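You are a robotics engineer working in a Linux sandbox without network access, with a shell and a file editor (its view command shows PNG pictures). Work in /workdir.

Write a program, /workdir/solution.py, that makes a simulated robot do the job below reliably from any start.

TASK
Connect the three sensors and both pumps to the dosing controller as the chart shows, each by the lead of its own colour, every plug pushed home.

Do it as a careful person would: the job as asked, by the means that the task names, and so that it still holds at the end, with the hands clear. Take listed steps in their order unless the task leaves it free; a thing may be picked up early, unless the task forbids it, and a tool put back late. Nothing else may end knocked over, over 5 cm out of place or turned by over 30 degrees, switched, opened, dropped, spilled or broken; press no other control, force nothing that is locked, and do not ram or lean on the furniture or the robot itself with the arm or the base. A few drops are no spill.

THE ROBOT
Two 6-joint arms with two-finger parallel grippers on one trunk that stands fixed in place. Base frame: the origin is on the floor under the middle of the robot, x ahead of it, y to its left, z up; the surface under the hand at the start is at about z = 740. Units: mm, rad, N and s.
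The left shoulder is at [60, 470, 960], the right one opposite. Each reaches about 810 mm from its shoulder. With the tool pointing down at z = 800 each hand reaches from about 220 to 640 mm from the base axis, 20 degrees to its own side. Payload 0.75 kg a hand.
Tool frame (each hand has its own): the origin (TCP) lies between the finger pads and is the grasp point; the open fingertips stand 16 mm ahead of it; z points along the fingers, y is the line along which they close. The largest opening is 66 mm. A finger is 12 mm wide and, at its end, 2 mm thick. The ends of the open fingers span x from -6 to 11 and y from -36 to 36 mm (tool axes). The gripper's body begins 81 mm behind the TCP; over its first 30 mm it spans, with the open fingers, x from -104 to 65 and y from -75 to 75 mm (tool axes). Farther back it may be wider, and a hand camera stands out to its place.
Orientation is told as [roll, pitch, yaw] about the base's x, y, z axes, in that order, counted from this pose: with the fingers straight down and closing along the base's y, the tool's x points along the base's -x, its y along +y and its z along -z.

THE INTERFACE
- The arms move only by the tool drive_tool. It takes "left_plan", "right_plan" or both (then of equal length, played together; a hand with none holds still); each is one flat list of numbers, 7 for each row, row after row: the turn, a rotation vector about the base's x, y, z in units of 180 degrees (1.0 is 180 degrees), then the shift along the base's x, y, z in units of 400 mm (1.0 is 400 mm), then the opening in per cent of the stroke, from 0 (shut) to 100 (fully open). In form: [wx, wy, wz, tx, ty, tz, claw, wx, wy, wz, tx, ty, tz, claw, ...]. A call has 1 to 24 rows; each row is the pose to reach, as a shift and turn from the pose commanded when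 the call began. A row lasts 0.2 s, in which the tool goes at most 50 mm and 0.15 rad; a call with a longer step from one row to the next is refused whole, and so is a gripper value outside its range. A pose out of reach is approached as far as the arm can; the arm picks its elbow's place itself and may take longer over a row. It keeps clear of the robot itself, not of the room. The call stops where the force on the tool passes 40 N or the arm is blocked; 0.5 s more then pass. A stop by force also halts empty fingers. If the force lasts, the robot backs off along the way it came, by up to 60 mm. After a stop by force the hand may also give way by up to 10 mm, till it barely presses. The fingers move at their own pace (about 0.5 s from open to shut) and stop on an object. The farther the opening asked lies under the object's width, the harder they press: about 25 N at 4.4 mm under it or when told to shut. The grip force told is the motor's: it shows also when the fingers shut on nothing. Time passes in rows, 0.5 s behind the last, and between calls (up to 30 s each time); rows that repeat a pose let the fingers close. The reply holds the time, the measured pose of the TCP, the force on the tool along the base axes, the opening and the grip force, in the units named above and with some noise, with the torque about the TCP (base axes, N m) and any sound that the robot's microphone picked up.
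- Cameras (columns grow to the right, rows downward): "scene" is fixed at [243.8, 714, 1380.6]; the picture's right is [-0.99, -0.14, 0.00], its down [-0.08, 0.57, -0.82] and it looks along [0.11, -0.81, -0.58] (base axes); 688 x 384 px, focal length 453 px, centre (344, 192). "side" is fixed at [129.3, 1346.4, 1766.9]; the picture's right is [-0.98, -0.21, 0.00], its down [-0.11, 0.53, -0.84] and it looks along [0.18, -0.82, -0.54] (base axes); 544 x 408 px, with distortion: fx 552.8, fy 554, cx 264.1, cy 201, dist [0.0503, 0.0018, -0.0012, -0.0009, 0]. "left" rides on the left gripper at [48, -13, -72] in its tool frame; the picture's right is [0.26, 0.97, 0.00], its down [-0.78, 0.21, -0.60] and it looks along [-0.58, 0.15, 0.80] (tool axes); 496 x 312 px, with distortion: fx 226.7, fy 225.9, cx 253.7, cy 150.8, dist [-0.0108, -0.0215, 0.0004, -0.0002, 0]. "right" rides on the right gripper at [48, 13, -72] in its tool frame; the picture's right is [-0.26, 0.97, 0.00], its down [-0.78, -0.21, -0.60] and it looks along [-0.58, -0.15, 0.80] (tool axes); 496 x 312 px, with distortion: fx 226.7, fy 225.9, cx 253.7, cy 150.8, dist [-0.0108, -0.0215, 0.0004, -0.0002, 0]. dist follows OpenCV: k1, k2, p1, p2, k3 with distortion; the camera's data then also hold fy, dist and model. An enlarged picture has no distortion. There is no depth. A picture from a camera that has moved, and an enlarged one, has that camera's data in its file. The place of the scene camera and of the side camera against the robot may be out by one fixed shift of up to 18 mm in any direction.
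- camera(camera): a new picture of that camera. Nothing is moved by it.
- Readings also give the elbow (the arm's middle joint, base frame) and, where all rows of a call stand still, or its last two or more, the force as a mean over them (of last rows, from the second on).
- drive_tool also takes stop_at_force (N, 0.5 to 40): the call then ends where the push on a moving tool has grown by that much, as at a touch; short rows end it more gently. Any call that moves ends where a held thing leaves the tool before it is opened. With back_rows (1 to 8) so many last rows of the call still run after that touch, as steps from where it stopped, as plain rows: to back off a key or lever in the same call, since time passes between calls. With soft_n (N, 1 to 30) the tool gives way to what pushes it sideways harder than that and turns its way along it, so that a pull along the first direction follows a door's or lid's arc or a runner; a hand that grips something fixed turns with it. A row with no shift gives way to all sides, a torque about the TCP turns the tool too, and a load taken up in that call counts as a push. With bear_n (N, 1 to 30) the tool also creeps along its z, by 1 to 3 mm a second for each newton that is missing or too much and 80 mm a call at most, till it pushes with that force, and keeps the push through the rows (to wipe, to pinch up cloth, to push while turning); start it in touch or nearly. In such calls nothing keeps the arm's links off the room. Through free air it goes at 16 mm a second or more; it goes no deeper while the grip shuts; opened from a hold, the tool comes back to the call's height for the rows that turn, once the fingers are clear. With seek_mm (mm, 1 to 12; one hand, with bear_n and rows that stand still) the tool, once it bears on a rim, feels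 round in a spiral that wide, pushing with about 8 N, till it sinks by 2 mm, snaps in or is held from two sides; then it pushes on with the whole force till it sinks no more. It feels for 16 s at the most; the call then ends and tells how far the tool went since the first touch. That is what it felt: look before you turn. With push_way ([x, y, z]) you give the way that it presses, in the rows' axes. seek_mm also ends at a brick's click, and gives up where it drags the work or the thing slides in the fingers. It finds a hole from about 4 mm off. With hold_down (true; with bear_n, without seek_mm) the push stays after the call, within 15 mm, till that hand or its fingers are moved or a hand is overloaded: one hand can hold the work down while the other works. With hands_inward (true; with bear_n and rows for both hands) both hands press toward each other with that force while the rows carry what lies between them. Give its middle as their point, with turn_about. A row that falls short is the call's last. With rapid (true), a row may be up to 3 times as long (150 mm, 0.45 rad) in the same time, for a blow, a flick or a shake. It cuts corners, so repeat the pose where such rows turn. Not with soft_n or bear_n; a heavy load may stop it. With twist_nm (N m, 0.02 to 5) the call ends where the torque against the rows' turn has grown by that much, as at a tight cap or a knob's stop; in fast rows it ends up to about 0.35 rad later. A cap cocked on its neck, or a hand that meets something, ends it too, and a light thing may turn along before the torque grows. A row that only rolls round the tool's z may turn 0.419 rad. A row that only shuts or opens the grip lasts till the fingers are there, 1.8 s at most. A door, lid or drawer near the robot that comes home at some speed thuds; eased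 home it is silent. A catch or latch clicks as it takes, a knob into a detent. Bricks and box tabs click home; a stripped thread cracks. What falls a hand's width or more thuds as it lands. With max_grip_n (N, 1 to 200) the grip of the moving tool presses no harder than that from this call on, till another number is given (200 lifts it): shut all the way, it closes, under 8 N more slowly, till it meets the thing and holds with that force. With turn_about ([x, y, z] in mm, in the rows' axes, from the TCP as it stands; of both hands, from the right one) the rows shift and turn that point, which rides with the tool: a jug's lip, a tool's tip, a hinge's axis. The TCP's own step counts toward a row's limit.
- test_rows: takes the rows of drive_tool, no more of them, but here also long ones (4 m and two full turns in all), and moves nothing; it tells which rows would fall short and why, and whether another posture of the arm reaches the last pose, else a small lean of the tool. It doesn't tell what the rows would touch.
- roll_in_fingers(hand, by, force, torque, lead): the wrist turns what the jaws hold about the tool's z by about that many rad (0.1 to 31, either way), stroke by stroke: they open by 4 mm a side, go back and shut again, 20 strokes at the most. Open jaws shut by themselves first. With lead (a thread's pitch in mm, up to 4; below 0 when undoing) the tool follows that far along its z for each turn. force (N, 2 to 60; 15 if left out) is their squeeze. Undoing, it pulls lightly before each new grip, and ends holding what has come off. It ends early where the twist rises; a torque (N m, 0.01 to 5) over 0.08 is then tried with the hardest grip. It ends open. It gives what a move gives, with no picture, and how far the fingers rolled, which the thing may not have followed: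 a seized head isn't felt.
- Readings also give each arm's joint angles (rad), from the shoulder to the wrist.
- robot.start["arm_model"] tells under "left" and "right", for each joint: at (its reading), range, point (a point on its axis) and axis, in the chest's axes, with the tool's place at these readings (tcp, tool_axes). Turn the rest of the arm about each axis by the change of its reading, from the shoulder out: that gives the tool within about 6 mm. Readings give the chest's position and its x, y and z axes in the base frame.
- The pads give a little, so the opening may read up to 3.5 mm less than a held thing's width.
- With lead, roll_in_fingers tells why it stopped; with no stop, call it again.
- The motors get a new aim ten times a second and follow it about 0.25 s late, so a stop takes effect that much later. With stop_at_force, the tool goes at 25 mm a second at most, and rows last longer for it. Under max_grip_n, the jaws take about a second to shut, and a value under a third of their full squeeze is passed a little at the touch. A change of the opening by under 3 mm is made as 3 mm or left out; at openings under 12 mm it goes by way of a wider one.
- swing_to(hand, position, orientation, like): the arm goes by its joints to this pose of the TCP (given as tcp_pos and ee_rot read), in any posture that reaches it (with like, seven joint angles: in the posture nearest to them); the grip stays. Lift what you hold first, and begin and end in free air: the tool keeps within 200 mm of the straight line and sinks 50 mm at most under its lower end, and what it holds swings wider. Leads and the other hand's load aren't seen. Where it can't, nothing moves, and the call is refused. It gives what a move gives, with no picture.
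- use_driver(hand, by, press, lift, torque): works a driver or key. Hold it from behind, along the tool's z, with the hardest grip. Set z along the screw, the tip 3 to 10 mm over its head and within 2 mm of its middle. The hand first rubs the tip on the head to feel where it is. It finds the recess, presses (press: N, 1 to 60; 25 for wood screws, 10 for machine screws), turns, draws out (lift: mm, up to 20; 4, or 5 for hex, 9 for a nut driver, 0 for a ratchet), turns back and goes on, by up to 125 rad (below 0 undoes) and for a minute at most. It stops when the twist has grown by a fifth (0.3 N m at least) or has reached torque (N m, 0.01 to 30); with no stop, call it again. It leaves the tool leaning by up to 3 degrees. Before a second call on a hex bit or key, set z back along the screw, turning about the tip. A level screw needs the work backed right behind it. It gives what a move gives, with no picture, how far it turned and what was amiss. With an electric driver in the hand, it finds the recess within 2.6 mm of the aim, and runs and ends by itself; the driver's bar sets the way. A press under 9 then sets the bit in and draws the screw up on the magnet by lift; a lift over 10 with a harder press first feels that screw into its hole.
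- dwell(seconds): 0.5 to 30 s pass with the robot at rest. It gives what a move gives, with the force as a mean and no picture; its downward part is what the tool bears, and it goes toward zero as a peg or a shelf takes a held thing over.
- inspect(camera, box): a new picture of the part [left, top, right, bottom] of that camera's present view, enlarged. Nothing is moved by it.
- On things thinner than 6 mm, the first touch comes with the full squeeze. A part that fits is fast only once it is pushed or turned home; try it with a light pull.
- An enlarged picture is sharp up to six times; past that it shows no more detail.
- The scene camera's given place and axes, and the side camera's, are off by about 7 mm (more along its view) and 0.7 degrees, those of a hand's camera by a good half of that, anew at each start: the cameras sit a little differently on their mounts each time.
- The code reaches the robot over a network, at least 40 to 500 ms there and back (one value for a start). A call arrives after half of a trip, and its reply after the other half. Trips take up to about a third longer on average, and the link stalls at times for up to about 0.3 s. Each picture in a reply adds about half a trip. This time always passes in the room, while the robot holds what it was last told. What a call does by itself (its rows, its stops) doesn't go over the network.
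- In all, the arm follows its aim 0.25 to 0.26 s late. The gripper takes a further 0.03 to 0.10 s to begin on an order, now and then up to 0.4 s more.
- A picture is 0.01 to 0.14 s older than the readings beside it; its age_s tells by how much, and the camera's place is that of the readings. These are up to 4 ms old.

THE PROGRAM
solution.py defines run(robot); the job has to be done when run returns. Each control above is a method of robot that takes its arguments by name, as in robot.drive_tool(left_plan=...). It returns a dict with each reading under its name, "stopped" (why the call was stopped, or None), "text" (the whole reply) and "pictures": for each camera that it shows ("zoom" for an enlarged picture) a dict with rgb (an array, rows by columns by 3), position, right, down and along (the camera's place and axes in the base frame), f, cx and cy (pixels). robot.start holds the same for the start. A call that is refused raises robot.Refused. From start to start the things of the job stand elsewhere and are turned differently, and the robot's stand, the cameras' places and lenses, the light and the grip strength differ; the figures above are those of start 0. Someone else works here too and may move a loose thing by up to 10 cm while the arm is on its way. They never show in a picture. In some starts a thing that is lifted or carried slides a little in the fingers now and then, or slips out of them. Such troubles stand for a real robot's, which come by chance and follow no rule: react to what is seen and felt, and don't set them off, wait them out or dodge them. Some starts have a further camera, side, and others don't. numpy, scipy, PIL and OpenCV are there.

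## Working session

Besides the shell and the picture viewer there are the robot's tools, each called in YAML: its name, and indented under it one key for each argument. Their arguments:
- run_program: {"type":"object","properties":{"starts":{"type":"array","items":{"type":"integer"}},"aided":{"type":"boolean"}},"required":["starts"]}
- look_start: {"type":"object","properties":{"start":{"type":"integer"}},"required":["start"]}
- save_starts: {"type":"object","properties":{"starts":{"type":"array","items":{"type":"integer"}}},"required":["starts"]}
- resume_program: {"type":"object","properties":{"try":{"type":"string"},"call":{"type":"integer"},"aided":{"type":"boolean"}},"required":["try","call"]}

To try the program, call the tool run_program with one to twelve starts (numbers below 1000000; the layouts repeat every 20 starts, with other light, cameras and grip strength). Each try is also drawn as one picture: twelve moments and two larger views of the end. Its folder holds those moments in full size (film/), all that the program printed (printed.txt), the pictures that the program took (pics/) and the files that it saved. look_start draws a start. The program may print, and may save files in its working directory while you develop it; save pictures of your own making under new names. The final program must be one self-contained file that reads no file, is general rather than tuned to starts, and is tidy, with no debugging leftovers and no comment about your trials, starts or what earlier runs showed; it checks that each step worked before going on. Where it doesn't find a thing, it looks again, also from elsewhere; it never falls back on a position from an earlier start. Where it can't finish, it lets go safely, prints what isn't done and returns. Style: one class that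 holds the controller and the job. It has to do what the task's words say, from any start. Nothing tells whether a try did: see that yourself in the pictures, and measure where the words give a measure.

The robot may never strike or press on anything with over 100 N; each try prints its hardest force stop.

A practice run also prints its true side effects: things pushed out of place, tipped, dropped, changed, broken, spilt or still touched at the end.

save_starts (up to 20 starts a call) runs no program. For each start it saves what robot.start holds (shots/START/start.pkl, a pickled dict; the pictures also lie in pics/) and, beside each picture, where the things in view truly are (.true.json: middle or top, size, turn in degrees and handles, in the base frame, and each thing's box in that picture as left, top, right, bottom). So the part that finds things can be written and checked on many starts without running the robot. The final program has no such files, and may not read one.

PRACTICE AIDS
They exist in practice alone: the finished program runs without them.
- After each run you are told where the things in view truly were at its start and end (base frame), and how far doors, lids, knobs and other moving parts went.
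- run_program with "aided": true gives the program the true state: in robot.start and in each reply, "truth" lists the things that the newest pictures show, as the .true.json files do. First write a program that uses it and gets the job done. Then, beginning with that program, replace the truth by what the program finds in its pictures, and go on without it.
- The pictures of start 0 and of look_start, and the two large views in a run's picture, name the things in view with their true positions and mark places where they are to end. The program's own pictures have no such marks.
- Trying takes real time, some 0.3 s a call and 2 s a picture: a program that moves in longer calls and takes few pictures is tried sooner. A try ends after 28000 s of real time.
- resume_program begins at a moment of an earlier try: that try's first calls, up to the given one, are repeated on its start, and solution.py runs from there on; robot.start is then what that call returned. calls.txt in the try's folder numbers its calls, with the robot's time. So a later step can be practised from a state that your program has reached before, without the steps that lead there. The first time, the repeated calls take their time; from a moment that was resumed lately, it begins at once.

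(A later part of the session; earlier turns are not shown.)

```bash
cd /workdir; sed -n 1,300p src/a_head.py
```

```text
"""Connects the three sensors and both pumps to the dosing controller.

The hand cameras are the only eyes.  The row of coloured socket rings serves to find the
devices and to calibrate each arm; plugs are found, on the table and between the fingers, by
fitting their outline.  Poses are 4 x 4 matrices in the base frame; units are mm, rad and N.
"""
import itertools
from collections import Counter
from types import SimpleNamespace as Record

import cv2
import numpy as np
from scipy.ndimage import distance_transform_edt

DEG = np.pi / 180
X, Y, Z = np.eye(3)
TABLE = 740.0

# The leads, by the chart: hue, the device that each one serves, and the length of its pins.
HUE = {"blue": 222, "yellow": 46, "green": 139, "purple": 269, "red": 3}
DEVICE = {"blue": "pH sensor", "yellow": "REDOX sensor", "green": "TEMP sensor",
          "purple": "ENZYME pump", "red": "ACID pump"}
PIN = {"blue": 14.0, "yellow": 14.0, "green": 14.0, "purple": 10.0, "red": 10.0}

# The sockets in the frame of their row (x into the devices, y to the left along the row).
SOCKETS = {("blue", "device"): 315.0, ("yellow", "device"): 252.0, ("green", "device"): 189.0,
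           ("blue", "controller"): 90.0, ("yellow", "controller"): 45.0,
           ("green", "controller"): 0.0, ("purple", "controller"): -60.0,
           ("red", "controller"): -110.0, ("purple", "device"): -220.0, ("red", "device"): -315.0}
SOCKET_HEIGHT = 45.0
DEVICE_TOP, ROW_HALF_LENGTH = 80.0, 375.0
CHART_BEHIND, CHART_TOP = 100.0, 230.0
RING_RADIUS, RING_OUTER = 10.2, 12.3

# A plug in its own frame (x toward the pin, origin in the middle of its square body).
HALF_LENGTH, HALF_WIDTH, ROUNDING, BOOT = 14.0, 6.97, 2.95, 10.2
CORD_LENGTH, CORD_WIDTH = 460.0, 5.0
GAP_WANTED, GAP_ALLOWED = 0.65, 1.1
NARROWEST_GRIP, WIDEST_GRIP = 11.0, 19.2

# The hand in the tool frame.
FINGERS_DOWN = np.diag([-1.0, 1.0, -1.0, 1.0])
STROKE = 66.0
TIP_CORNER = (8.6, 15.5)
WRIST, FULL_STRETCH = 200.0, 603.0
JOINTS, JOINT_MARGIN = [0, 1, 3, 4, 5, 6], 0.12
SIDE = {"left": 1, "right": -1}

# The robot's stand and the feet of its arms, and the distance that the robot keeps from them.
STAND_FRONT, STAND_TOP, KEEP_OFF = 170.0, 820.0, 9.0
FOOT, FOOT_RADIUS, FOOT_TOP = (60.0, 470.0), 100.0, 884.0


# ---------------------------------------------------------------- geometry

def rotation(vector):
    return cv2.Rodrigues(np.asarray(vector, float).reshape(3, 1))[0]


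def rotation_vector(matrix):
    skew = np.array([matrix[2, 1] - matrix[1, 2], matrix[0, 2] - matrix[2, 0],
                     matrix[1, 0] - matrix[0, 1]]) / 2
    sine = np.linalg.norm(skew)
    return skew * np.arctan2(sine, (np.trace(matrix) - 1) / 2) / max(sine, 1e-12)


def pose(position=(0, 0, 0), roll=0.0, pitch=0.0, yaw=0.0):
    result = np.eye(4)
    result[:3, :3] = rotation(Z * yaw) @ rotation(Y * pitch) @ rotation(X * roll)
    result[:3, 3] = position
    return result


def inverse(frame):
    return np.linalg.inv(frame)


def carried(frame, points):
    return np.asarray(points, float) @ frame[:3, :3].T + frame[:3, 3]


def nudged(frame, change):
    """The frame shifted, and turned about its own origin, by six numbers in the outer axes."""
    result = frame.copy()
    result[:3, 3] += change[:3]
    result[:3, :3] = rotation(change[3:]) @ frame[:3, :3]
    return result


def change_between(start, end):
    return np.r_[end[:3, 3] - start[:3, 3], rotation_vector(end[:3, :3] @ start[:3, :3].T)]


def raised(frame, height):
    return pose(Z * height) @ frame


def heading(frame):
    return np.arctan2(frame[1, 0], frame[0, 0])


def wrapped(angle):
    return (angle + np.pi) % (2 * np.pi) - np.pi


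def angle_about(axis, start, end):
    return np.arctan2(np.linalg.det([axis, start, end]), start @ end - (axis @ start) * (axis @ end))


def grid(xs, ys, zs):
    return np.array(list(itertools.product(xs, ys, zs)), float)


def cheapest(choices):
    return min(choices, key=lambda choice: choice[0])


def forward(arm, joints):
    """The tool's pose at these joint angles."""
    chain = np.eye(4)
    for axis, point, turn in zip(arm.axes, arm.points, joints - arm.at):
        link = np.eye(4)
        link[:3, :3] = rotation(axis * turn)
        link[:3, 3] = point - link[:3, :3] @ point
        chain = chain @ link
    return chain @ arm.home


def backward(arm, tool):
    """The joint angles for a pose, in the arm's starting posture; None if out of reach."""
    axes, (_, shoulder, elbow, _, wrist, _) = arm.axes, arm.points
    moved = tool @ inverse(arm.home)
    upper, fore, goal = elbow - shoulder, wrist - elbow, carried(moved, wrist) - shoulder
    cosine = (goal @ goal - upper @ upper - fore @ fore) / (2 * np.sqrt((upper @ upper) * (fore @ fore)))
    if abs(cosine) > 1:
        return None
    turns = np.zeros(6)
    turns[0] = angle_about(axes[0], wrist - shoulder, goal)
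    bend = angle_about(axes[2], upper, fore)
    turns[2] = np.sign(bend) * np.arccos(cosine) - bend
    swing, fold = rotation(axes[0] * turns[0]), rotation(axes[2] * turns[2])
    turns[1] = angle_about(axes[1], upper + fold @ fore, swing.T @ goal)
    rest = (swing @ rotation(axes[1] * turns[1]) @ fold).T @ moved[:3, :3]
    aim = rest @ axes[5]
    bend = angle_about(axes[4], axes[3], axes[5])
    turns[4] = np.sign(bend) * np.arccos(np.clip(aim @ axes[3], -1, 1)) - bend
    nod = rotation(axes[4] * turns[4])
    turns[3] = angle_about(axes[3], nod @ axes[5], aim)
    turns[5] = angle_about(axes[5], axes[4], (rotation(axes[3] * turns[3]) @ nod).T @ rest @ axes[4])
    return wrapped(arm.at + turns)


def hand(position=(0, 0, 0), lean=0.0, tilt=0.0, yaw=0.0):
    """A tool pose with the fingers down, tilted forward, leant sideways and turned (degrees)."""
    return pose(position, roll=lean * DEG, yaw=yaw * DEG) @ pose(pitch=-tilt * DEG) @ FINGERS_DOWN


def grip_on_plug(lean, tilt, shift):
    """The tool's pose in a lying plug's frame, with the fingertips just over the table."""
    sine, cosine = np.sin(tilt * DEG), np.cos(tilt * DEG)
    height = 16 * cosine + max(8.6 * sine, -4 * sine) + (11 * abs(np.sin(lean * DEG)) - 6) / np.cos(lean * DEG)
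    return pose(roll=lean * DEG) @ hand((shift - 2.5 + 2.5 * cosine - 10 * sine, 0, height), tilt=tilt)


def askew(width):
    """By how much a plug's body is rolled out of square with fingers that are this far apart."""
    return np.interp(width, (13.2, 15.2, 15.9), (0, 24, 45)) * DEG


def squeezed(plug, width):
    """How a plug sits, in the tool frame, once the fingers have closed on it to this width."""
    axis = plug[:3, 0] * [1, 0, 1] / np.hypot(plug[0, 0], plug[2, 0])
    held = pose(plug[:3, 3] * [1, 0, 1])
    held[:3, :3] = np.c_[axis, Y, np.cross(axis, Y)]
    return held @ pose(roll=-np.copysign(askew(width), plug[1, 2]))


def hand_points(opening):
    """Points on the surface of the hand, each with the distance that it has to keep from things."""
    fingers = [(x, side * (opening / 2 + np.interp(z, (-81, -45, 15), (34, 26, 2))), z, np.interp(z, (-45, 0), (3, 0)))
               for z in range(15, -76, -9) for side in (1, -1)
               for x in (-5 - 0.22 * (15 - z), 2, 9 + 0.19 * (15 - z))]
    body = np.vstack([grid((-28, 0, 28), np.linspace(-70, 70, 11), (-81, -105)),
                      grid(np.linspace(-104, -48, 5), (-25, 0, 25), (-97, -130)),
                      grid((40, 63), (-15, 15), (-73, -95)),
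                      grid((-40, 40), (-40, 40), (-130, -165, -200))])
    return np.vstack([fingers, np.c_[body, np.full(len(body), 5.0)]])


def stand_gap(points):
    """How far points lie from the robot's stand and the feet of its arms."""
    x, y, z = points.T
    return np.minimum(np.maximum(x - STAND_FRONT, z - STAND_TOP),
                      np.maximum(np.hypot(x - FOOT[0], np.abs(y) - FOOT[1]) - FOOT_RADIUS, z - FOOT_TOP))


def jacobian(function, values, step=1e-5):
    """How the pose that the function gives changes with each of the values."""
    here = function(values)
    return np.array([change_between(here, function(values + d)) / step
                     for d in np.eye(len(values)) * step]).T


# ---------------------------------------------------------------- pictures

def white_of(rgb):
    """What a camera makes of white: the level of the bright pixels, in the hue of those not burnt out."""
    pixels = rgb.reshape(-1, 3)[::7] + 0.5
    level = np.percentile(pixels.mean(1), 78)
    pixels = pixels[pixels.max(1) < 250]
    pixels = pixels[pixels.mean(1) > 0.55 * level]
    return level * np.median(pixels / pixels.mean(1, keepdims=True), axis=0)


def tint(image, colour):
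    """How much of the colour each white-balanced pixel has, and whether it is of that hue."""
    a = image[..., 0] - (image[..., 1] + image[..., 2]) / 2
    b = 0.866 * (image[..., 1] - image[..., 2])
    cosine, sine = np.cos(HUE[colour] * DEG), np.sin(HUE[colour] * DEG)
    amount = a * cosine + b * sine
    return amount, (np.abs(b * cosine - a * sine) < 0.36 * amount) & (amount > 0.05)


def coloured(image, colour, saturation=0.27):
    amount, of_hue = tint(image, colour)
    return of_hue & (amount > saturation * image.max(-1))


def project(view, points):
    local = (np.asarray(points, float) - view.camera[:3, 3]) @ view.camera[:3, :3]
    return view.centre + view.f * local[..., :2] / np.maximum(local[..., 2:], 1.0)


def rays(view, pixels):
    """Directions through the pixels, scaled to unit depth."""
    flat = (np.asarray(pixels, float) - view.centre) / view.f
    return flat @ view.camera[:3, :2].T + view.camera[:3, 2]


def scale_at(view, point):
    """Pixels to a millimetre."""
    return view.f / max((point - view.camera[:3, 3]) @ view.camera[:3, 2], 1.0)


def in_picture(view, pixels, margin=2):
    size = np.array(view.image.shape[1::-1])
    return np.all((pixels >= margin) & (pixels < size - 1 - margin), axis=-1)


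def sampled(image, pixels):
    pixels = np.clip(pixels, -1e4, 1e4).astype(np.float32)
    return cv2.remap(image, pixels[..., 0], pixels[..., 1], cv2.INTER_LINEAR,
                     borderMode=cv2.BORDER_REPLICATE)


def edge_slopes(view, points, normals, pivot):
    """How far points move along their picture normals as they are shifted or turned about a pivot."""
    offsets = points - view.camera[:3, 3]
    depth = (offsets @ view.camera[:3, 2])[:, None]
    across = normals @ view.camera[:3, :2].T
    slope = view.f / depth * (across - (across * offsets).sum(1, keepdims=True) / depth * view.camera[:3, 2])
    return np.c_[slope, np.cross(points - pivot, slope)]


def robust_step(slopes, errors, information, drift, tolerance, noise):
    """The change that best explains the errors, given a prior; far outliers count for little."""
    step = np.zeros(len(drift))
    for width in np.array([4, 2, 1, 1]) * tolerance:
        weights = 1 / (1 + ((errors - slopes @ step) / width) ** 2) ** 2 / noise ** 2
        total = slopes.T @ (slopes * weights[:, None]) + information
        step = np.linalg.solve(total, slopes.T @ (weights * errors) - information @ drift)
    return step, total


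def whole_rings(view):
    """Coloured rings with a dark middle, as (colour, pixel, place judged from the size)."""
    found = []
    for colour in HUE:
        mask = coloured(view.image, colour, 0.25).astype(np.uint8)
        contours, tree = cv2.findContours(mask, cv2.RETR_CCOMP, cv2.CHAIN_APPROX_NONE)
        for index, hole in enumerate(contours):
            if tree[0, index, 3] < 0 or len(hole) < 10:
                continue
            rim = contours[tree[0, index, 3]]
            area = cv2.contourArea(rim)
            pixel, diameters, _ = cv2.fitEllipse(rim)
            if (min(diameters) < 7 or not 0.15 < cv2.contourArea(hole) / area < 0.8
                    or abs(np.pi * diameters[0] * diameters[1] / 4 / area - 1) > 0.06
                    or sampled(view.image, np.array([[pixel]])).mean() > 0.6):
                continue
            depth = 2 * RING_OUTER * view.f / max(diameters)
            found.append((colour, np.array(pixel), view.camera[:3, 3] + rays(view, pixel) * depth))
    return found


def ring_arcs(view, colour, socket, reach):
    """Where the middle of a ring's band is seen: (points of the ring, picture normals, pixels)."""
    angles = np.linspace(0, 2 * np.pi, 48, endpoint=False)
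    spokes = np.c_[0 * angles, np.cos(angles), np.sin(angles)]
    step = 0.125
```

```bash
cd /workdir; sed -n 300,594p src/a_head.py
```

```text
    step = 0.125
    radii = RING_RADIUS + np.arange(-reach - 3, reach + 3, step)
    pixels = project(view, carried(socket, spokes[:, None] * radii[None, :, None]))
    profiles = sampled(view.image, pixels)
    amounts, good = tint(profiles, colour)[0], coloured(profiles, colour, 0.2)
    near = np.abs(radii - RING_RADIUS) < reach
    hits = []
    for spoke, amount, usable in zip(spokes, amounts, good & near & in_picture(view, pixels).all(1)[:, None]):
        if not usable.any():
            continue
        peak = np.argmax(amount * usable)
        low = np.nonzero(amount < amount[peak] / 2)[0]
        if not (low < peak).any() or not (low > peak).any():
            continue
        first, last = low[low < peak][-1], low[low > peak][0]
        inner = radii[first] + step * (amount[peak] / 2 - amount[first]) / (amount[first + 1] - amount[first])
        outer = radii[last] - step * (amount[peak] / 2 - amount[last]) / (amount[last - 1] - amount[last])
        if 2.6 < outer - inner < 4.4 + 2.5 / scale_at(view, socket[:3, 3]):
            hits.append(np.r_[spoke, (inner + outer) / 2])
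    if len(hits) < 6:
        return np.zeros((0, 3)), np.zeros((0, 2)), np.zeros((0, 2))
    spokes, radii = np.array(hits)[:, :3], np.array(hits)[:, 3:]
    points = carried(socket, spokes * RING_RADIUS)
    along = project(view, carried(socket, spokes * RING_RADIUS + 0.1 * np.cross(X, spokes))) - project(view, points)
    normals = along[:, ::-1] * [1, -1] / np.linalg.norm(along, axis=1, keepdims=True)
    return points, normals, project(view, carried(socket, spokes * radii))


def plug_parts():
    """Surface points of a plug's convex parts: body, boot and the start of the cord."""
    a, b = np.meshgrid(*[np.linspace(0, np.pi / 2, 6)] * 2)
    corner = np.stack([np.cos(a) * np.cos(b), np.sin(a) * np.cos(b), np.sin(b)], -1).reshape(-1, 3)
    corner = (corner - 1) * ROUNDING + [HALF_LENGTH, HALF_WIDTH, HALF_WIDTH]
    angles = np.linspace(0, 2 * np.pi, 24, endpoint=False)

    def circle(behind, radius):
        return np.c_[0 * angles - HALF_LENGTH - behind, radius * np.cos(angles), radius * np.sin(angles)]

    return [np.vstack([corner * signs for signs in grid(*[(1, -1)] * 3)]),
            np.vstack([circle(0, 4.45), circle(BOOT, 2.9)]),
            np.vstack([circle(BOOT, 2.0), circle(BOOT + 8, 2.4)])]


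PLUG_PARTS = plug_parts()


def plug_outline(view, plug, count=70):
    """Points on the outline of a plug's body and boot, and their outward picture normals."""
    pixels = [project(view, carried(plug, part)).astype(np.float32) for part in PLUG_PARTS]
    hulls = [cv2.convexHull(p, returnPoints=False)[:, 0] for p in pixels]
    polygons = [p[hull] for p, hull in zip(pixels, hulls)]
    step = max(cv2.arcLength(polygons[0], True) / count, 0.05)
    points, normals = [], []
    for part in (0, 1):
        corners = PLUG_PARTS[part][hulls[part]]
        sides = np.roll(polygons[part], -1, 0) - polygons[part]
        lengths = np.linalg.norm(sides, axis=1) + 1e-9
        ends = np.cumsum(lengths)
        marks = np.arange(step / 2, ends[-1], step)
        side = np.searchsorted(ends, marks)
        share = (1 - (ends[side] - marks) / lengths[side])[:, None]
        free = np.array([all(cv2.pointPolygonTest(polygons[other], (float(u), float(v)), True) < -step / 2
                             for other in range(3) if other != part)
                         for u, v in polygons[part][side] + sides[side] * share], bool)
        points.append((corners[side] * (1 - share) + np.roll(corners, -1, 0)[side] * share)[free])
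        normals.append((sides[side, ::-1] * [1, -1] / lengths[side, None])[free])
    return carried(plug, np.vstack(points)), np.vstack(normals)


def colour_edges(view, colour, pixels, normals, reach):
    """How far along each normal the colour ends, and whether such an edge is there."""
    half = 5
    offsets = np.arange(-2 * reach - half - 2, 2 * reach + half + 3) / 2
    profiles = sampled(view.image, pixels[:, None] + normals[:, None] * offsets[None, :, None])
    inside = coloured(profiles, colour)
    ends = (inside[:, :-1] & ~inside[:, 1:])[:, half:-half]
    end = np.where(ends, np.abs(offsets[half:-half - 1]), 1e9).argmin(1)
    rows = np.arange(len(pixels))
    window = profiles[rows[:, None], end[:, None] + np.arange(2 * half + 2)]
    contrast = window[:, 0] - window[:, -1]
    axis = contrast - 0.75 * contrast.mean(1, keepdims=True)
    shares = ((window - window[:, -1:]) * axis[:, None]).sum(2) / np.maximum((contrast * axis).sum(1), 1e-6)[:, None]
    found = offsets[end] + (np.clip(shares, 0, 1).sum(1) - 0.5) / 2
    valid = (ends[rows, end] & inside[rows, end] & ~inside[rows, end + 2 * half + 1]
             & in_picture(view, pixels + normals * found[:, None]))
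    return found, valid


def sharp_edges(view, colour, pixels, normals, reach):
    """How far along each normal the sharpest edge lies, and whether it has the colour inside it."""
    offsets = np.arange(-2 * reach - 3, 2 * reach + 4) / 2
    lines = pixels[:, None] + normals[:, None] * offsets[None, :, None]
    along = (normals[:, ::-1] * [1, -1])[:, None]
    profiles = np.mean([sampled(view.image, lines + along * shift) for shift in (-1, 0, 1)], axis=0)
    levels = np.sqrt(profiles)
    change = np.linalg.norm(levels[:, 4:] - levels[:, :-4], axis=2)
    peak = np.argmax(change[:, 1:-1] * np.exp(-0.5 * (offsets[3:-3] / reach) ** 2), axis=1) + 1
    rows = np.arange(len(pixels))
    before, top, after = (change[rows, peak + shift] for shift in (-1, 0, 1))
    found = offsets[peak + 2] + np.clip((after - before) / np.maximum(4 * top - 2 * (before + after), 1e-6), -1, 1) / 2
    edges = pixels + normals * found[:, None]
    inside = coloured(sampled(view.image, (edges - 4 * normals)[None])[0], colour)
    return found, inside & (top > 0.06) & in_picture(view, edges)


def fit_plug(view, colour, guess, spread, fine_edges=sharp_edges):
    """A plug's pose from its outline, and the share of the outline that agrees with it.

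    The spread tells how far it may be from the guess, along and about its own axes.
    """
    axes = np.kron(np.eye(2), guess[:3, :3])
    information = axes @ np.diag(np.array(spread, float) ** -2) @ axes.T
    plug = guess
    for reach in (5, 3, 2, 1.2, 0.8, 0.6, 0.4):
        scale = scale_at(view, plug[:3, 3])
        if not 0.2 < scale < 25:
            return guess, 0.0
        points, normals = plug_outline(view, plug)
        edges = fine_edges if reach < 1.5 and scale > 3 else colour_edges
        errors, valid = edges(view, colour, project(view, points), normals, max(2, int(reach * scale + 1)))
        slopes = edge_slopes(view, points, normals, plug[:3, 3])
        tolerance = max(0.5, reach * scale / 4)
        step, _ = robust_step(slopes[valid], errors[valid], information, change_between(guess, plug),
                              tolerance, 2 * tolerance)
        plug = nudged(plug, step)
    return plug, np.mean(valid & (np.abs(errors - slopes @ step) < max(0.8, 0.2 * scale)))


def outline_match(view, mask, plug, shifts, band=1.8):
    """For each shift of a plug, the share of its outline with colour inside and none outside."""
    points, normals = plug_outline(view, plug, 30)
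    pixels = project(view, points[None] + shifts[:, None])
    normals = normals * band * scale_at(view, plug[:3, 3])
    return np.mean(sampled(mask, pixels - normals) * (1 - sampled(mask, pixels + normals)), axis=1)


def right_way_round(view, mask, plug):
    """From 1, where there is colour behind a plug's body and none before it, to -1 for the reverse."""
    boot, pin = (project(view, carried(plug, np.outer(way * np.arange(19, 30), X))) for way in (-1, 1))
    return np.mean(sampled(mask, boot[None])) - np.mean(sampled(mask, pin[None]))


def plug_near(view, colour, mask, place):
    """The plug that best fits the colour round a place on the table: (score, pose, quality)."""
    def fitted(guess, slack):
        plug, quality = fit_plug(view, colour, guess, (8, 8, 3, slack, slack, 0.3), colour_edges)
        return quality + 0.15 * right_way_round(view, mask, plug) - slack / 2, plug, quality

    guesses = []
    for yaw in np.arange(24) * 15 * DEG:
        shifts = grid((-6, -3, 0, 3, 6), (-2, 0, 2), (0,)) @ rotation(Z * yaw).T
        match = outline_match(view, mask, pose(place, yaw=yaw), shifts)
        guesses.append((match.max(), yaw, place + shifts[match.argmax()]))
    guesses.sort(key=lambda guess: -guess[0])
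    opposite = next(g for g in guesses if abs(wrapped(g[1] - guesses[0][1])) > 100 * DEG)
    fits = [fitted(pose(at, yaw=yaw), 0.08) for match, yaw, at in (guesses[0], opposite) if match > 0.35]
    if fits and max(fit[2] for fit in fits) < 0.8 and scale_at(view, place) > 1.2:
        for _, flat, _ in list(fits):
            sight = (view.camera[:3, 3] - flat[:3, 3]) / (view.camera[2, 3] - flat[2, 3])
            fits += [fitted(pose(flat[:3, 3] + sight * (place[2] + 14 * pitch - flat[2, 3]), roll, pitch, heading(flat)), 0.25)
                     for roll in (0.35, -0.35) for pitch in (0, 0.45)]
    return max(fits, key=lambda fit: fit[0], default=(0, None, 0))


def lying_plugs(view, colour, wanted):
    """The plugs of a colour that lie on the table at places that `wanted` accepts."""
    mask = coloured(view.image, colour, 0.3)
    thickness = cv2.distanceTransform(mask.astype(np.uint8), cv2.DIST_L2, 5)
    rows, columns = np.nonzero((thickness >= cv2.dilate(thickness, np.ones((5, 5)))) & (thickness > 2))
    directions = rays(view, np.c_[columns, rows])
    depths = (TABLE + 7 - view.camera[2, 3]) / np.minimum(directions[:, 2], -0.05)
    places = view.camera[:3, 3] + directions * depths[:, None]
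    radii = (thickness[rows, columns] - 0.5) * depths / view.f
    mask, tried, found = mask.astype(np.float32), [], []
    for index in np.argsort(-radii):
        place = places[index]
        if (4.3 < radii[index] < 15 and directions[index, 2] < -0.25 and wanted(place)
                and all(np.linalg.norm(place - other) > 14 for other in tried)):
            tried.append(place)
    for _, plug, quality in sorted((plug_near(view, colour, mask, place) for place in tried), key=lambda fit: -fit[0]):
        if quality > 0.45 and all(np.linalg.norm(plug[:3, 3] - other.pose[:3, 3]) > 12 for other in found):
            found.append(Record(colour=colour, pose=plug, quality=quality, eye=view.camera[:3, 3]))
    return found


def uncovered(view, colour):
    """The view with the leads of other colours painted over by what lies beside them."""
    other = (np.ptp(view.image, axis=2) > np.maximum(0.25 * view.image.max(2), 0.1)) & ~tint(view.image, colour)[1]
    other = cv2.dilate(other.astype(np.uint8), np.ones((3, 3)))
    nearest = distance_transform_edt(other, return_distances=False, return_indices=True)
    return Record(**{**vars(view), "image": view.image[tuple(nearest)]})


def share_seen(view, plug, sides, height):
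    """How much of a slice through a lying plug's body shows the plug's own hue."""
    points = carried(plug.pose, grid(range(-12, 12), sides, (height,)))
    return tint(sampled(view.image, project(view, points)[None]), plug.colour)[1].mean()


def plugs_in(view, colour, wanted):
    """The lying plugs of a colour; if none shows plainly, those that other leads partly hide."""
    return lying_plugs(view, colour, wanted) or [plug for plug in lying_plugs(uncovered(view, colour), colour, wanted)
                                                 if share_seen(view, plug, range(-6, 7), 0) > 0.47]


def standing_plug(view, plug):
    """The best fit for a plug that seemed to lie flat from afar, should its cord hold it up on its pin."""
    place, fits = plug.pose[:3, 3], []
    sight = (plug.eye - place) / (plug.eye[2] - place[2])
    for pitch, turn, roll in grid((0.5, 0.8, 1.1), (0, 0.4, -0.4), (0, 0.5, -0.5)):
        guess = pose(place + sight * (TABLE + 22 * np.sin(pitch) - place[2]), roll, pitch, heading(plug.pose) + turn)
        fits.append(fit_plug(view, plug.colour, guess, (8, 8, 5, 0.3, 0.3, 0.3), colour_edges))
    best, quality = max(fits, key=lambda fit: fit[1])
    return Record(colour=plug.colour, pose=best, quality=quality, eye=view.camera[:3, 3])


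def cord_behind(view, plug):
    """Bare places along the cord of a lying plug, as (length of cord, pose), as far as it can be followed."""
    mask = coloured(view.image, plug.colour).astype(np.float32)
    place = np.r_[carried(plug.pose, -X * (HALF_LENGTH + BOOT))[:2], TABLE + 3]
    course, turns, trail, hidden = heading(plug.pose), np.arange(-45, 46, 5) * DEG, [], 0
    for length in range(32, 352, 8):
        ways = -np.c_[np.cos(course + turns), np.sin(course + turns), 0 * turns]
        pixels = project(view, place + ways[:, None] * np.arange(2, 17, 2)[:, None])
        cover = (sampled(mask, pixels) * in_picture(view, pixels)).mean(1)
        best = np.argmax(cover - 0.1 * np.abs(turns))
        hidden = hidden + 1 if cover[best] < 0.35 else 0
        if hidden > 5:
            break
        course, place = course + turns[best], place + 8 * ways[best]
        if cover[best] > 0.6 and length % 16:
            trail.append((length, pose(place, yaw=course)))
    return trail


def cord_shift(far, near, colour, place):
    """How far a place on a cord, which may be off the table, truly lies from where the far view put it."""
    sight = (far.camera[:3, 3] - place[:3, 3]) / (far.camera[2, 3] - place[2, 3])
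    heights, asides, _ = grid(range(0, 46, 3), range(-4, 5), (0,)).T
    shifts = np.outer(heights, sight) + np.outer(asides, place[:3, 1])
    points = shifts[:, None] + carried(place, grid(range(-6, 7, 2), (-2, 0, 2), (0,)))
    cover = sampled(coloured(near.image, colour).astype(np.float32), project(near, points)).mean(1)
    return shifts[np.argmax(cover - heights / 200 - np.abs(asides) / 30)]


def cords_in(view):
    """A mask of all that has the colour of a lead."""
    return np.any([coloured(view.image, colour, 0.35) for colour in HUE], axis=0).astype(np.float32)


def note_room(view, cords, plug):
    """Notes whether another lead covers a lying plug, and where the fingers fit best beside it."""
    def pixels(points):
        return project(view, carried(plug.pose, points))

    plug.covered = share_seen(view, plug, (-2, 0, 2), HALF_WIDTH) < 0.88
    own = np.zeros(cords.shape, np.uint8)
    for part in PLUG_PARTS:
        cv2.fillConvexPoly(own, cv2.convexHull(pixels(part).round().astype(np.int32)), 1)
    own = cv2.dilate(own, np.ones((3, 3)), iterations=int(1 + 0.5 * scale_at(view, plug.pose[:3, 3])))
    sides = np.arange(7.5, 24, 1.5)
    points = grid(np.arange(-18, 19, 1.5), np.r_[-sides, sides], (-4,))
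    taken = sampled(cords * (1 - own), pixels(points)[None])[0]
    choices = []
    for shift, opening in itertools.product((0, -3, -6, 3), (28, 24, 21)):
        swept = (np.clip((9 - np.abs(points[:, 0] - shift)) / 3, 0, 1)
                 * np.clip((opening / 2 + 6 - np.abs(points[:, 1])) / 3, 0, 1))
        choices.append((taken @ swept / 25 + abs(shift) / 30 + (28 - opening) / 50, shift, opening))
    plug.crowding, plug.shift, plug.opening = min(choices)


def other_lead_caught(view, colour, held, width):
    """Whether the cord of another lead runs between the fingers, over the plug that they hold."""
    points = carried(squeezed(held, 0), grid(range(-10, 13), np.linspace(-width / 2, width / 2, 9), (0,)))
    between = sampled(view.image, project(view, carried(view.tool, points - 5 * Z))[None])
    return np.any([coloured(between, other, 0.35) for other in HUE if other != colour], axis=0).mean() > 0.08


def fingertip_rays(views):
    """Directions, in the camera's axes, to the corners of both fingertips, which stay dark in all views."""
    dark = np.all([(v.image.max(2) < 0.55) & (np.ptp(v.image, axis=2) < 0.13) for v in views], axis=0)
    dark = cv2.morphologyEx(dark.astype(np.uint8), cv2.MORPH_OPEN,
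                            cv2.getStructuringElement(cv2.MORPH_ELLIPSE, (5, 5)))
    labels = cv2.connectedComponents(dark)[1]
    view, corners = views[0], []
    for side, border in ((-1, labels[:, :5]), (1, labels[:, -5:])):
        if not border.any():
            return None
        rows, columns = np.nonzero(labels == np.bincount(border[border > 0]).argmax())
        x, y, z = (rays(view, np.c_[columns, rows]) @ view.tool[:3, :3]).T
        best = np.argmax(np.arctan2(x, z) - 0.5 * side * y / np.hypot(x, z))
        corners.append(np.array([x[best], y[best], z[best]]))
    return corners
```

```bash
cd /workdir; cat src/b_core.py
```

```text
class Wiring:
    """The controller of both arms, and the job."""

    # Unknowns of one arm: joint offsets, joint sag, the camera's shift and turn on its mount.
    ARM_SPREAD = np.r_[np.array([1.2, 1, 1, 2, 2, 2, 0.01, 0.5, 0.5, 0.7, 0.7, 0.01]) * DEG,
                       [5.0] * 3, [0.4 * DEG] * 3]
    ROW_SPREAD = np.array([100, 100, 1.5, 8 * DEG])
    VIEW_SPREAD = np.r_[[0.8] * 3, [0.2 * DEG] * 3]
    # The joints: half the band in which friction holds them, and their stiffness (N mm / rad).
    FRICTION = np.array([5, 14, 9, 7, 6, 9]) * 1e-3
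    STIFFNESS = np.array([270, 450, 410, 80, 140, 36]) * 1e3

    def __init__(self, robot):
        self.robot = robot
        self.reply = robot.start
        self.arms = {name: self.new_arm(name, index) for index, name in enumerate(SIDE)}
        self.unknowns = np.zeros(40)
        self.covariance = np.diag(np.r_[self.ARM_SPREAD, self.ARM_SPREAD, self.ROW_SPREAD] ** 2)
        self.row_found = self.clicked = False
        self.plugged = {}
        self.loose = []
        self.table_views = []
        self.vain_searches = self.jolts = 0
        self.setbacks, self.snags, self.tugs = Counter(), Counter(), Counter()
        self.failed_grips, self.tugged_at = [], []
        self.pushed_again = set()

    def new_arm(self, name, index):
        start = self.robot.start
        model, chest = start["arm_model"][name], np.array(start["chest position"])
        axes = np.array(model["axis"], float)[JOINTS]
        lowest, highest = np.array(model["range"])[JOINTS].T
        home = pose(chest + model["tcp"])
        left, _, right = np.linalg.svd(np.array(model["tool_axes"]).T)
        home[:3, :3] = left @ right
        arm = Record(name=name, side=SIDE[name], slots=slice(18 * index, 18 * index + 18), home=home,
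                     at=np.array(model["at"])[JOINTS], middle=(highest + lowest) / 2, travel=(highest - lowest) / 2,
                     points=np.array(model["point"])[JOINTS] + chest,
                     axes=axes / np.linalg.norm(axes, axis=1, keepdims=True),
                     white=white_of(start["pictures"][name]["rgb"]),
                     opening=STROKE, working=True, held=None)
        arm.mount = inverse(self.read_pose(arm)) @ self.camera_pose(start["pictures"][name])
        arm.joints = backward(arm, self.read_pose(arm))
        arm.command = arm.joints.copy()
        arm.lag = np.c_[np.zeros(6), self.FRICTION]
        arm.lag_covariance = np.array([np.diag([0.02, 0.5 * f]) ** 2 for f in self.FRICTION])
        return arm

    # ------------------------------------------------------------ where things truly are

    def read_pose(self, arm):
        return pose(self.reply[arm.name + "_tcp_pos"], *self.reply[arm.name + "_ee_rot"]) @ FINGERS_DOWN

    def width(self, arm):
        return self.reply[arm.name + "_grip_width"]

    def force(self, arm):
        return np.array(self.reply[arm.name + "_ft_force"])

    @staticmethod
    def camera_pose(picture):
        camera = pose(picture["position"])
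        left, _, right = np.linalg.svd(np.c_[picture["right"], picture["down"], picture["along"]])
        camera[:3, :3] = left @ right
        return camera

    def load(self, arm, joints):
        """The lever of the hand's weight about each joint, in half metres."""
        weight = pose((0, 0, -130))
        return -jacobian(lambda q: forward(arm, q) @ weight, joints)[2] / 500

    def joint_errors(self, arm, load, unknowns):
        own = unknowns[arm.slots]
        return own[:6] + own[6:12] * load

    def true_tool(self, arm, joints=None):
        joints = arm.joints if joints is None else joints
        return forward(arm, joints + self.joint_errors(arm, self.load(arm, joints), self.unknowns))

    def joints_for(self, arm, tool):
        """What the joints read when the tool is truly at this pose."""
        joints = backward(arm, tool)
        if joints is None:
            raise RuntimeError("a pose is out of reach")
        return joints - self.joint_errors(arm, self.load(arm, joints), self.unknowns)

    def true_mount(self, arm, unknowns):
        return nudged(arm.mount, unknowns[arm.slots][12:])

    def row(self, unknowns=None):
        x, y, z, yaw = (self.unknowns if unknowns is None else unknowns)[36:40]
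        return pose((x, y, TABLE + SOCKET_HEIGHT + z), yaw=yaw)

    def socket(self, key):
        return self.row() @ pose(Y * SOCKETS[key])

    def look(self, arm, box=None):
        """A picture from a hand's camera, of the whole view or of a box in it."""
        height, width = self.robot.start["pictures"][arm.name]["rgb"].shape[:2]
        box = [0, 0, width, height] if box is None else box
        picture = self.robot.inspect(camera=arm.name, box=[float(edge) for edge in box])["pictures"]["zoom"]
        joints = backward(arm, self.camera_pose(picture) @ inverse(arm.mount))
        view = Record(arm=arm, image=(picture["rgb"] / arm.white).astype(np.float32), f=picture["f"],
                      centre=np.array([picture["cx"], picture["cy"]]),
                      joints=arm.joints if joints is None else joints)
        self.place_view(view, self.true_tool(arm, view.joints))
        return view

    def place_view(self, view, tool):
        view.tool = tool
        view.camera = tool @ self.true_mount(view.arm, self.unknowns)

    def look_at(self, arm, point, zoom):
        """An enlarged picture round a point that is given in the tool frame."""
        start = self.robot.start["pictures"][arm.name]
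        size = np.array(start["rgb"].shape[1::-1], float)
        lens = Record(camera=self.true_mount(arm, self.unknowns), f=start["f"],
                      centre=np.array([start["cx"], start["cy"]]))
        corner = np.clip(project(lens, point) - size / zoom / 2, 0, size - size / zoom)
        return self.look(arm, np.r_[corner, corner + size / zoom])

    def calibrate_mount(self, arm, views):
        """Finds where the camera sits on the hand from where it sees the open fingertips."""
        corners = fingertip_rays(views)
        if corners is None:
            return False
        width = self.width(arm)
        slopes, errors = [], []
        for side, ray in zip((-1, 1), corners):
            across = np.linalg.svd(ray[None])[2][1:]
            slopes.append(across)
            errors.append(across @ ([TIP_CORNER[0], side * width / 2, TIP_CORNER[1]] - arm.mount[:3, 3]))
        slopes, errors = np.vstack(slopes), np.concatenate(errors)
        shift = np.linalg.lstsq(slopes, errors, rcond=None)[0]
        if np.abs(slopes @ shift - errors).max() > 1.0 or np.linalg.norm(shift) > 20:
            return False
        slots = np.arange(12, 15) + arm.slots.start
        self.unknowns[slots] = shift
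        self.covariance[slots, slots] = 0.7 ** 2
        return True

    def match_rings(self, view):
        """Whole rings in the view, as (socket, pixel); the first time, this also places the row."""
        rings = [ring for ring in whole_rings(view) if abs(ring[2][2] - TABLE - SOCKET_HEIGHT) < 40]

        def matches(row, gate):
            pairs = {}
            for (colour, pixel, place), key in itertools.product(rings, SOCKETS):
                gap = np.linalg.norm(carried(row, Y * SOCKETS[key]) - place)
                if key[0] == colour and gap < pairs.get(key, (gate,))[0]:
                    pairs[key] = (gap, pixel)
            return pairs

        if self.row_found:
            return {key: pixel for key, (_, pixel) in matches(self.row(), 45).items()}
        best = (0, None, {})
        for (colour, _, place), key, yaw in itertools.product(rings, SOCKETS, np.arange(-30, 31, 3) * DEG):
            if key[0] == colour:
                row = pose(place, yaw=yaw) @ pose(-Y * SOCKETS[key])
                pairs = matches(row, 22)
                score = sum(1 - gap / 44 for gap, _ in pairs.values())
                if score > best[0]:
                    best = (score, row, pairs)
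        _, row, pairs = best
        if len(pairs) < 4:
            return {}
        self.unknowns[[36, 37, 39]] = row[0, 3], row[1, 3], heading(row)
        self.row_found = True
        return {key: pixel for key, (_, pixel) in pairs.items()}

    def sight_rings(self, view, rough=False, learn=True):
        """Fits the view to the socket rings in it, and tells how many points of each it saw.

        With learn, the arm's calibration and the place of the row are updated as well.
        """
        centres = self.match_rings(view) if rough else {}
        if not self.row_found or (rough and not centres):
            return {}
        arm, load = view.arm, self.load(view.arm, view.joints)

        def camera_in_row(state):
            tool = forward(arm, view.joints + self.joint_errors(arm, load, state))
            return nudged(inverse(self.row(state)) @ tool @ self.true_mount(arm, state), state[40:])

        prior = np.r_[self.unknowns, np.zeros(6)]
        information = np.diag(np.r_[np.zeros(40), self.VIEW_SPREAD ** -2])
        information[:40, :40] = np.linalg.inv(self.covariance)
        state, seen, total = prior.copy(), {}, information
        chain = jacobian(camera_in_row, state)
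        local = Record(**vars(view))
        for reach in [0, 0] * rough + [4.0, 2.0, 1.2]:
            local.camera = camera_in_row(state)
            if reach:
                sockets = {key: pose(Y * y) for key, y in SOCKETS.items()
                           if in_picture(local, project(local, Y * y), -60) and scale_at(local, Y * y) > 0.7}
                arcs = {key: ring_arcs(local, key[0], socket, reach) for key, socket in sockets.items()}
            else:
                arcs = {key: (np.tile(Y * SOCKETS[key], (2, 1)), np.eye(2), np.tile(pixel, (2, 1)))
                        for key, pixel in centres.items()}
            seen = {key: len(arc[0]) for key, arc in arcs.items() if len(arc[0])}
            if not seen:
                return {}
            points, normals, pixels = (np.vstack(part) for part in zip(*arcs.values()))
            errors = ((pixels - project(local, points)) * normals).sum(1)
            slopes = -edge_slopes(local, points, normals, local.camera[:3, 3]) @ chain
            scale = scale_at(local, points.mean(0))
            tolerance = max(0.6, reach * scale / 4) if reach else 30.0
            step, total = robust_step(slopes, errors, information, state - prior, tolerance, 0.6 + 0.15 * scale)
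            state += step
        if np.median(np.abs(errors - slopes @ step)) > 0.4 + 0.15 * scale:
            return {}
        if learn:
            self.unknowns, self.covariance = state[:40], np.linalg.inv(total)[:40, :40]
        self.place_view(view, self.row() @ camera_in_row(state) @ inverse(self.true_mount(arm, self.unknowns)))
        return seen

    # ------------------------------------------------------------ moving

    def drive(self, arm, path):
        """Sends commanded poses as rows of one call; tells whether the arm followed them to the end."""
        start = forward(arm, arm.command)
        rows = []
        for tool in path:
            change = change_between(start, tool)
            rows += [*change[3:] / np.pi, *change[:3] / 400, 100 * arm.opening / STROKE]
        self.reply = self.robot.drive_tool(**{arm.name + "_plan": [float(x) for x in rows]})
        self.clicked |= "snap" in self.reply["text"] or "click" in self.reply["text"]
        joints = backward(arm, self.read_pose(arm))
        arm.joints = np.array(self.reply[arm.name + "_joint angles"])[JOINTS] if joints is None else joints
        command = backward(arm, path[-1])
        astray = np.linalg.norm(change_between(path[-1], self.read_pose(arm)) * [1, 1, 1, 200, 200, 200]) > 80
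        followed = not (astray or self.reply["stopped"])
        if not followed or command is None:
            command = arm.joints + arm.lag[:, 0]
            arm.lag_covariance[:, 0, 0] += 0.02 ** 2
        arm.command = arm.joints + wrapped(command - arm.joints)
        return followed

    @staticmethod
    def path_between(arm, first, last, stride):
        """Poses on a straight line between two postures; the tool turns as the joints would turn it."""
        start, end = forward(arm, first), forward(arm, last)
        count = max(1, int(np.ceil(np.linalg.norm(end[:3, 3] - start[:3, 3]) / stride)))
        while True:
            shares = np.arange(1, count + 1)[:, None] / count
            path = [forward(arm, joints) for joints in first + (last - first) * shares]
            for tool, position in zip(path, start[:3, 3] + (end[:3, 3] - start[:3, 3]) * shares):
                wrist = position - tool[:3, 2] * WRIST - arm.points[1]
                tool[:3, 3] = position - wrist * max(0, 1 - FULL_STRETCH / np.linalg.norm(wrist))
            steps = np.array([change_between(a, b) for a, b in zip([start] + path, path)])
            if np.linalg.norm(steps[:, 3:], axis=1).max() < 0.13 and np.linalg.norm(steps[:, :3], axis=1).max() < 48:
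                return path
            count += 1 + count // 8

    def learn_lag(self, arm, before, asked):
        """Updates, for each joint, the middle and the width of the band in which friction holds it."""
        moved, lag = arm.joints - before, arm.command - arm.joints
        distance = np.linalg.norm(moved)
        for joint in range(6):
            arm.lag_covariance[joint] += np.diag([(0.001 + 0.015 * distance) ** 2, (0.0003 + 0.002 * distance) ** 2])
            slope = np.array([1.0, np.sign(asked[joint])])
            surprise = lag[joint] - slope @ arm.lag[joint]
            if slope[1] and (moved[joint] * slope[1] > 0.003 or surprise * slope[1] > 0):
                spread = arm.lag_covariance[joint] @ slope
                gain = spread / (slope @ spread + 0.001 ** 2)
                arm.lag[joint] += gain * surprise
                arm.lag_covariance[joint] -= np.outer(gain, spread)
        arm.lag[:, 1] = np.clip(arm.lag[:, 1], 0.2 * self.FRICTION, 3 * self.FRICTION)

    def command_for(self, arm, joints, start):
        """The command that brings the joints to these angles against their friction."""
        asked = joints - start
        asked[np.abs(asked) < 0.0007] = 0
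        middle, width = arm.lag.T
        resting = np.clip(arm.command, joints + middle - 0.6 * width, joints + middle + 0.6 * width)
        return np.where(asked == 0, resting, joints + middle + np.sign(asked) * width), asked

    def move(self, arm, tool, stride=35.0, via=(), may_spin=False):
        """Takes the tool to a true pose in one go; unless it may spin round, the wrist stops at its limit."""
        before = arm.joints
        postures = [before] + [self.joints_for(arm, waypoint) for waypoint in (*via, tool)]
        for last, joints in zip(postures, postures[1:]):
            if not may_spin and abs(joints[5] - last[5]) > np.pi:
                joints[5] = np.copysign(arm.travel[5] - JOINT_MARGIN, last[5])
        command, asked = self.command_for(arm, postures[-1], postures[-2])
        commands = [arm.command] + [joints + arm.lag[:, 0] for joints in postures[1:-1]] + [command]
        path = [row for first, last in zip(commands, commands[1:])
                for row in self.path_between(arm, first, last, stride)]
        path.append(path[-1])
        for first in range(0, len(path), 21):
            if not self.drive(arm, path[first:first + 21]):
                self.jolts += 1
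                raise RuntimeError(self.reply["stopped"] or "the arm did not get there")
        if not via:
            self.learn_lag(arm, before, asked)

    def miss(self, arm, tool):
        return tool[:3, 3] - self.true_tool(arm)[:3, 3]

    def servo(self, arm, tool, tolerance, stride=35.0, tries=4):
        """Moves to a true pose, and again until the tool is within the tolerance of it."""
        for _ in range(tries):
            self.move(arm, tool, stride)
            if np.linalg.norm(self.miss(arm, tool)) < tolerance:
                break

    def set_opening(self, arm, opening):
        arm.opening = opening
        for _ in range(2):
            if self.drive(arm, [forward(arm, arm.command)] * 3):
                break
        return self.width(arm)
```

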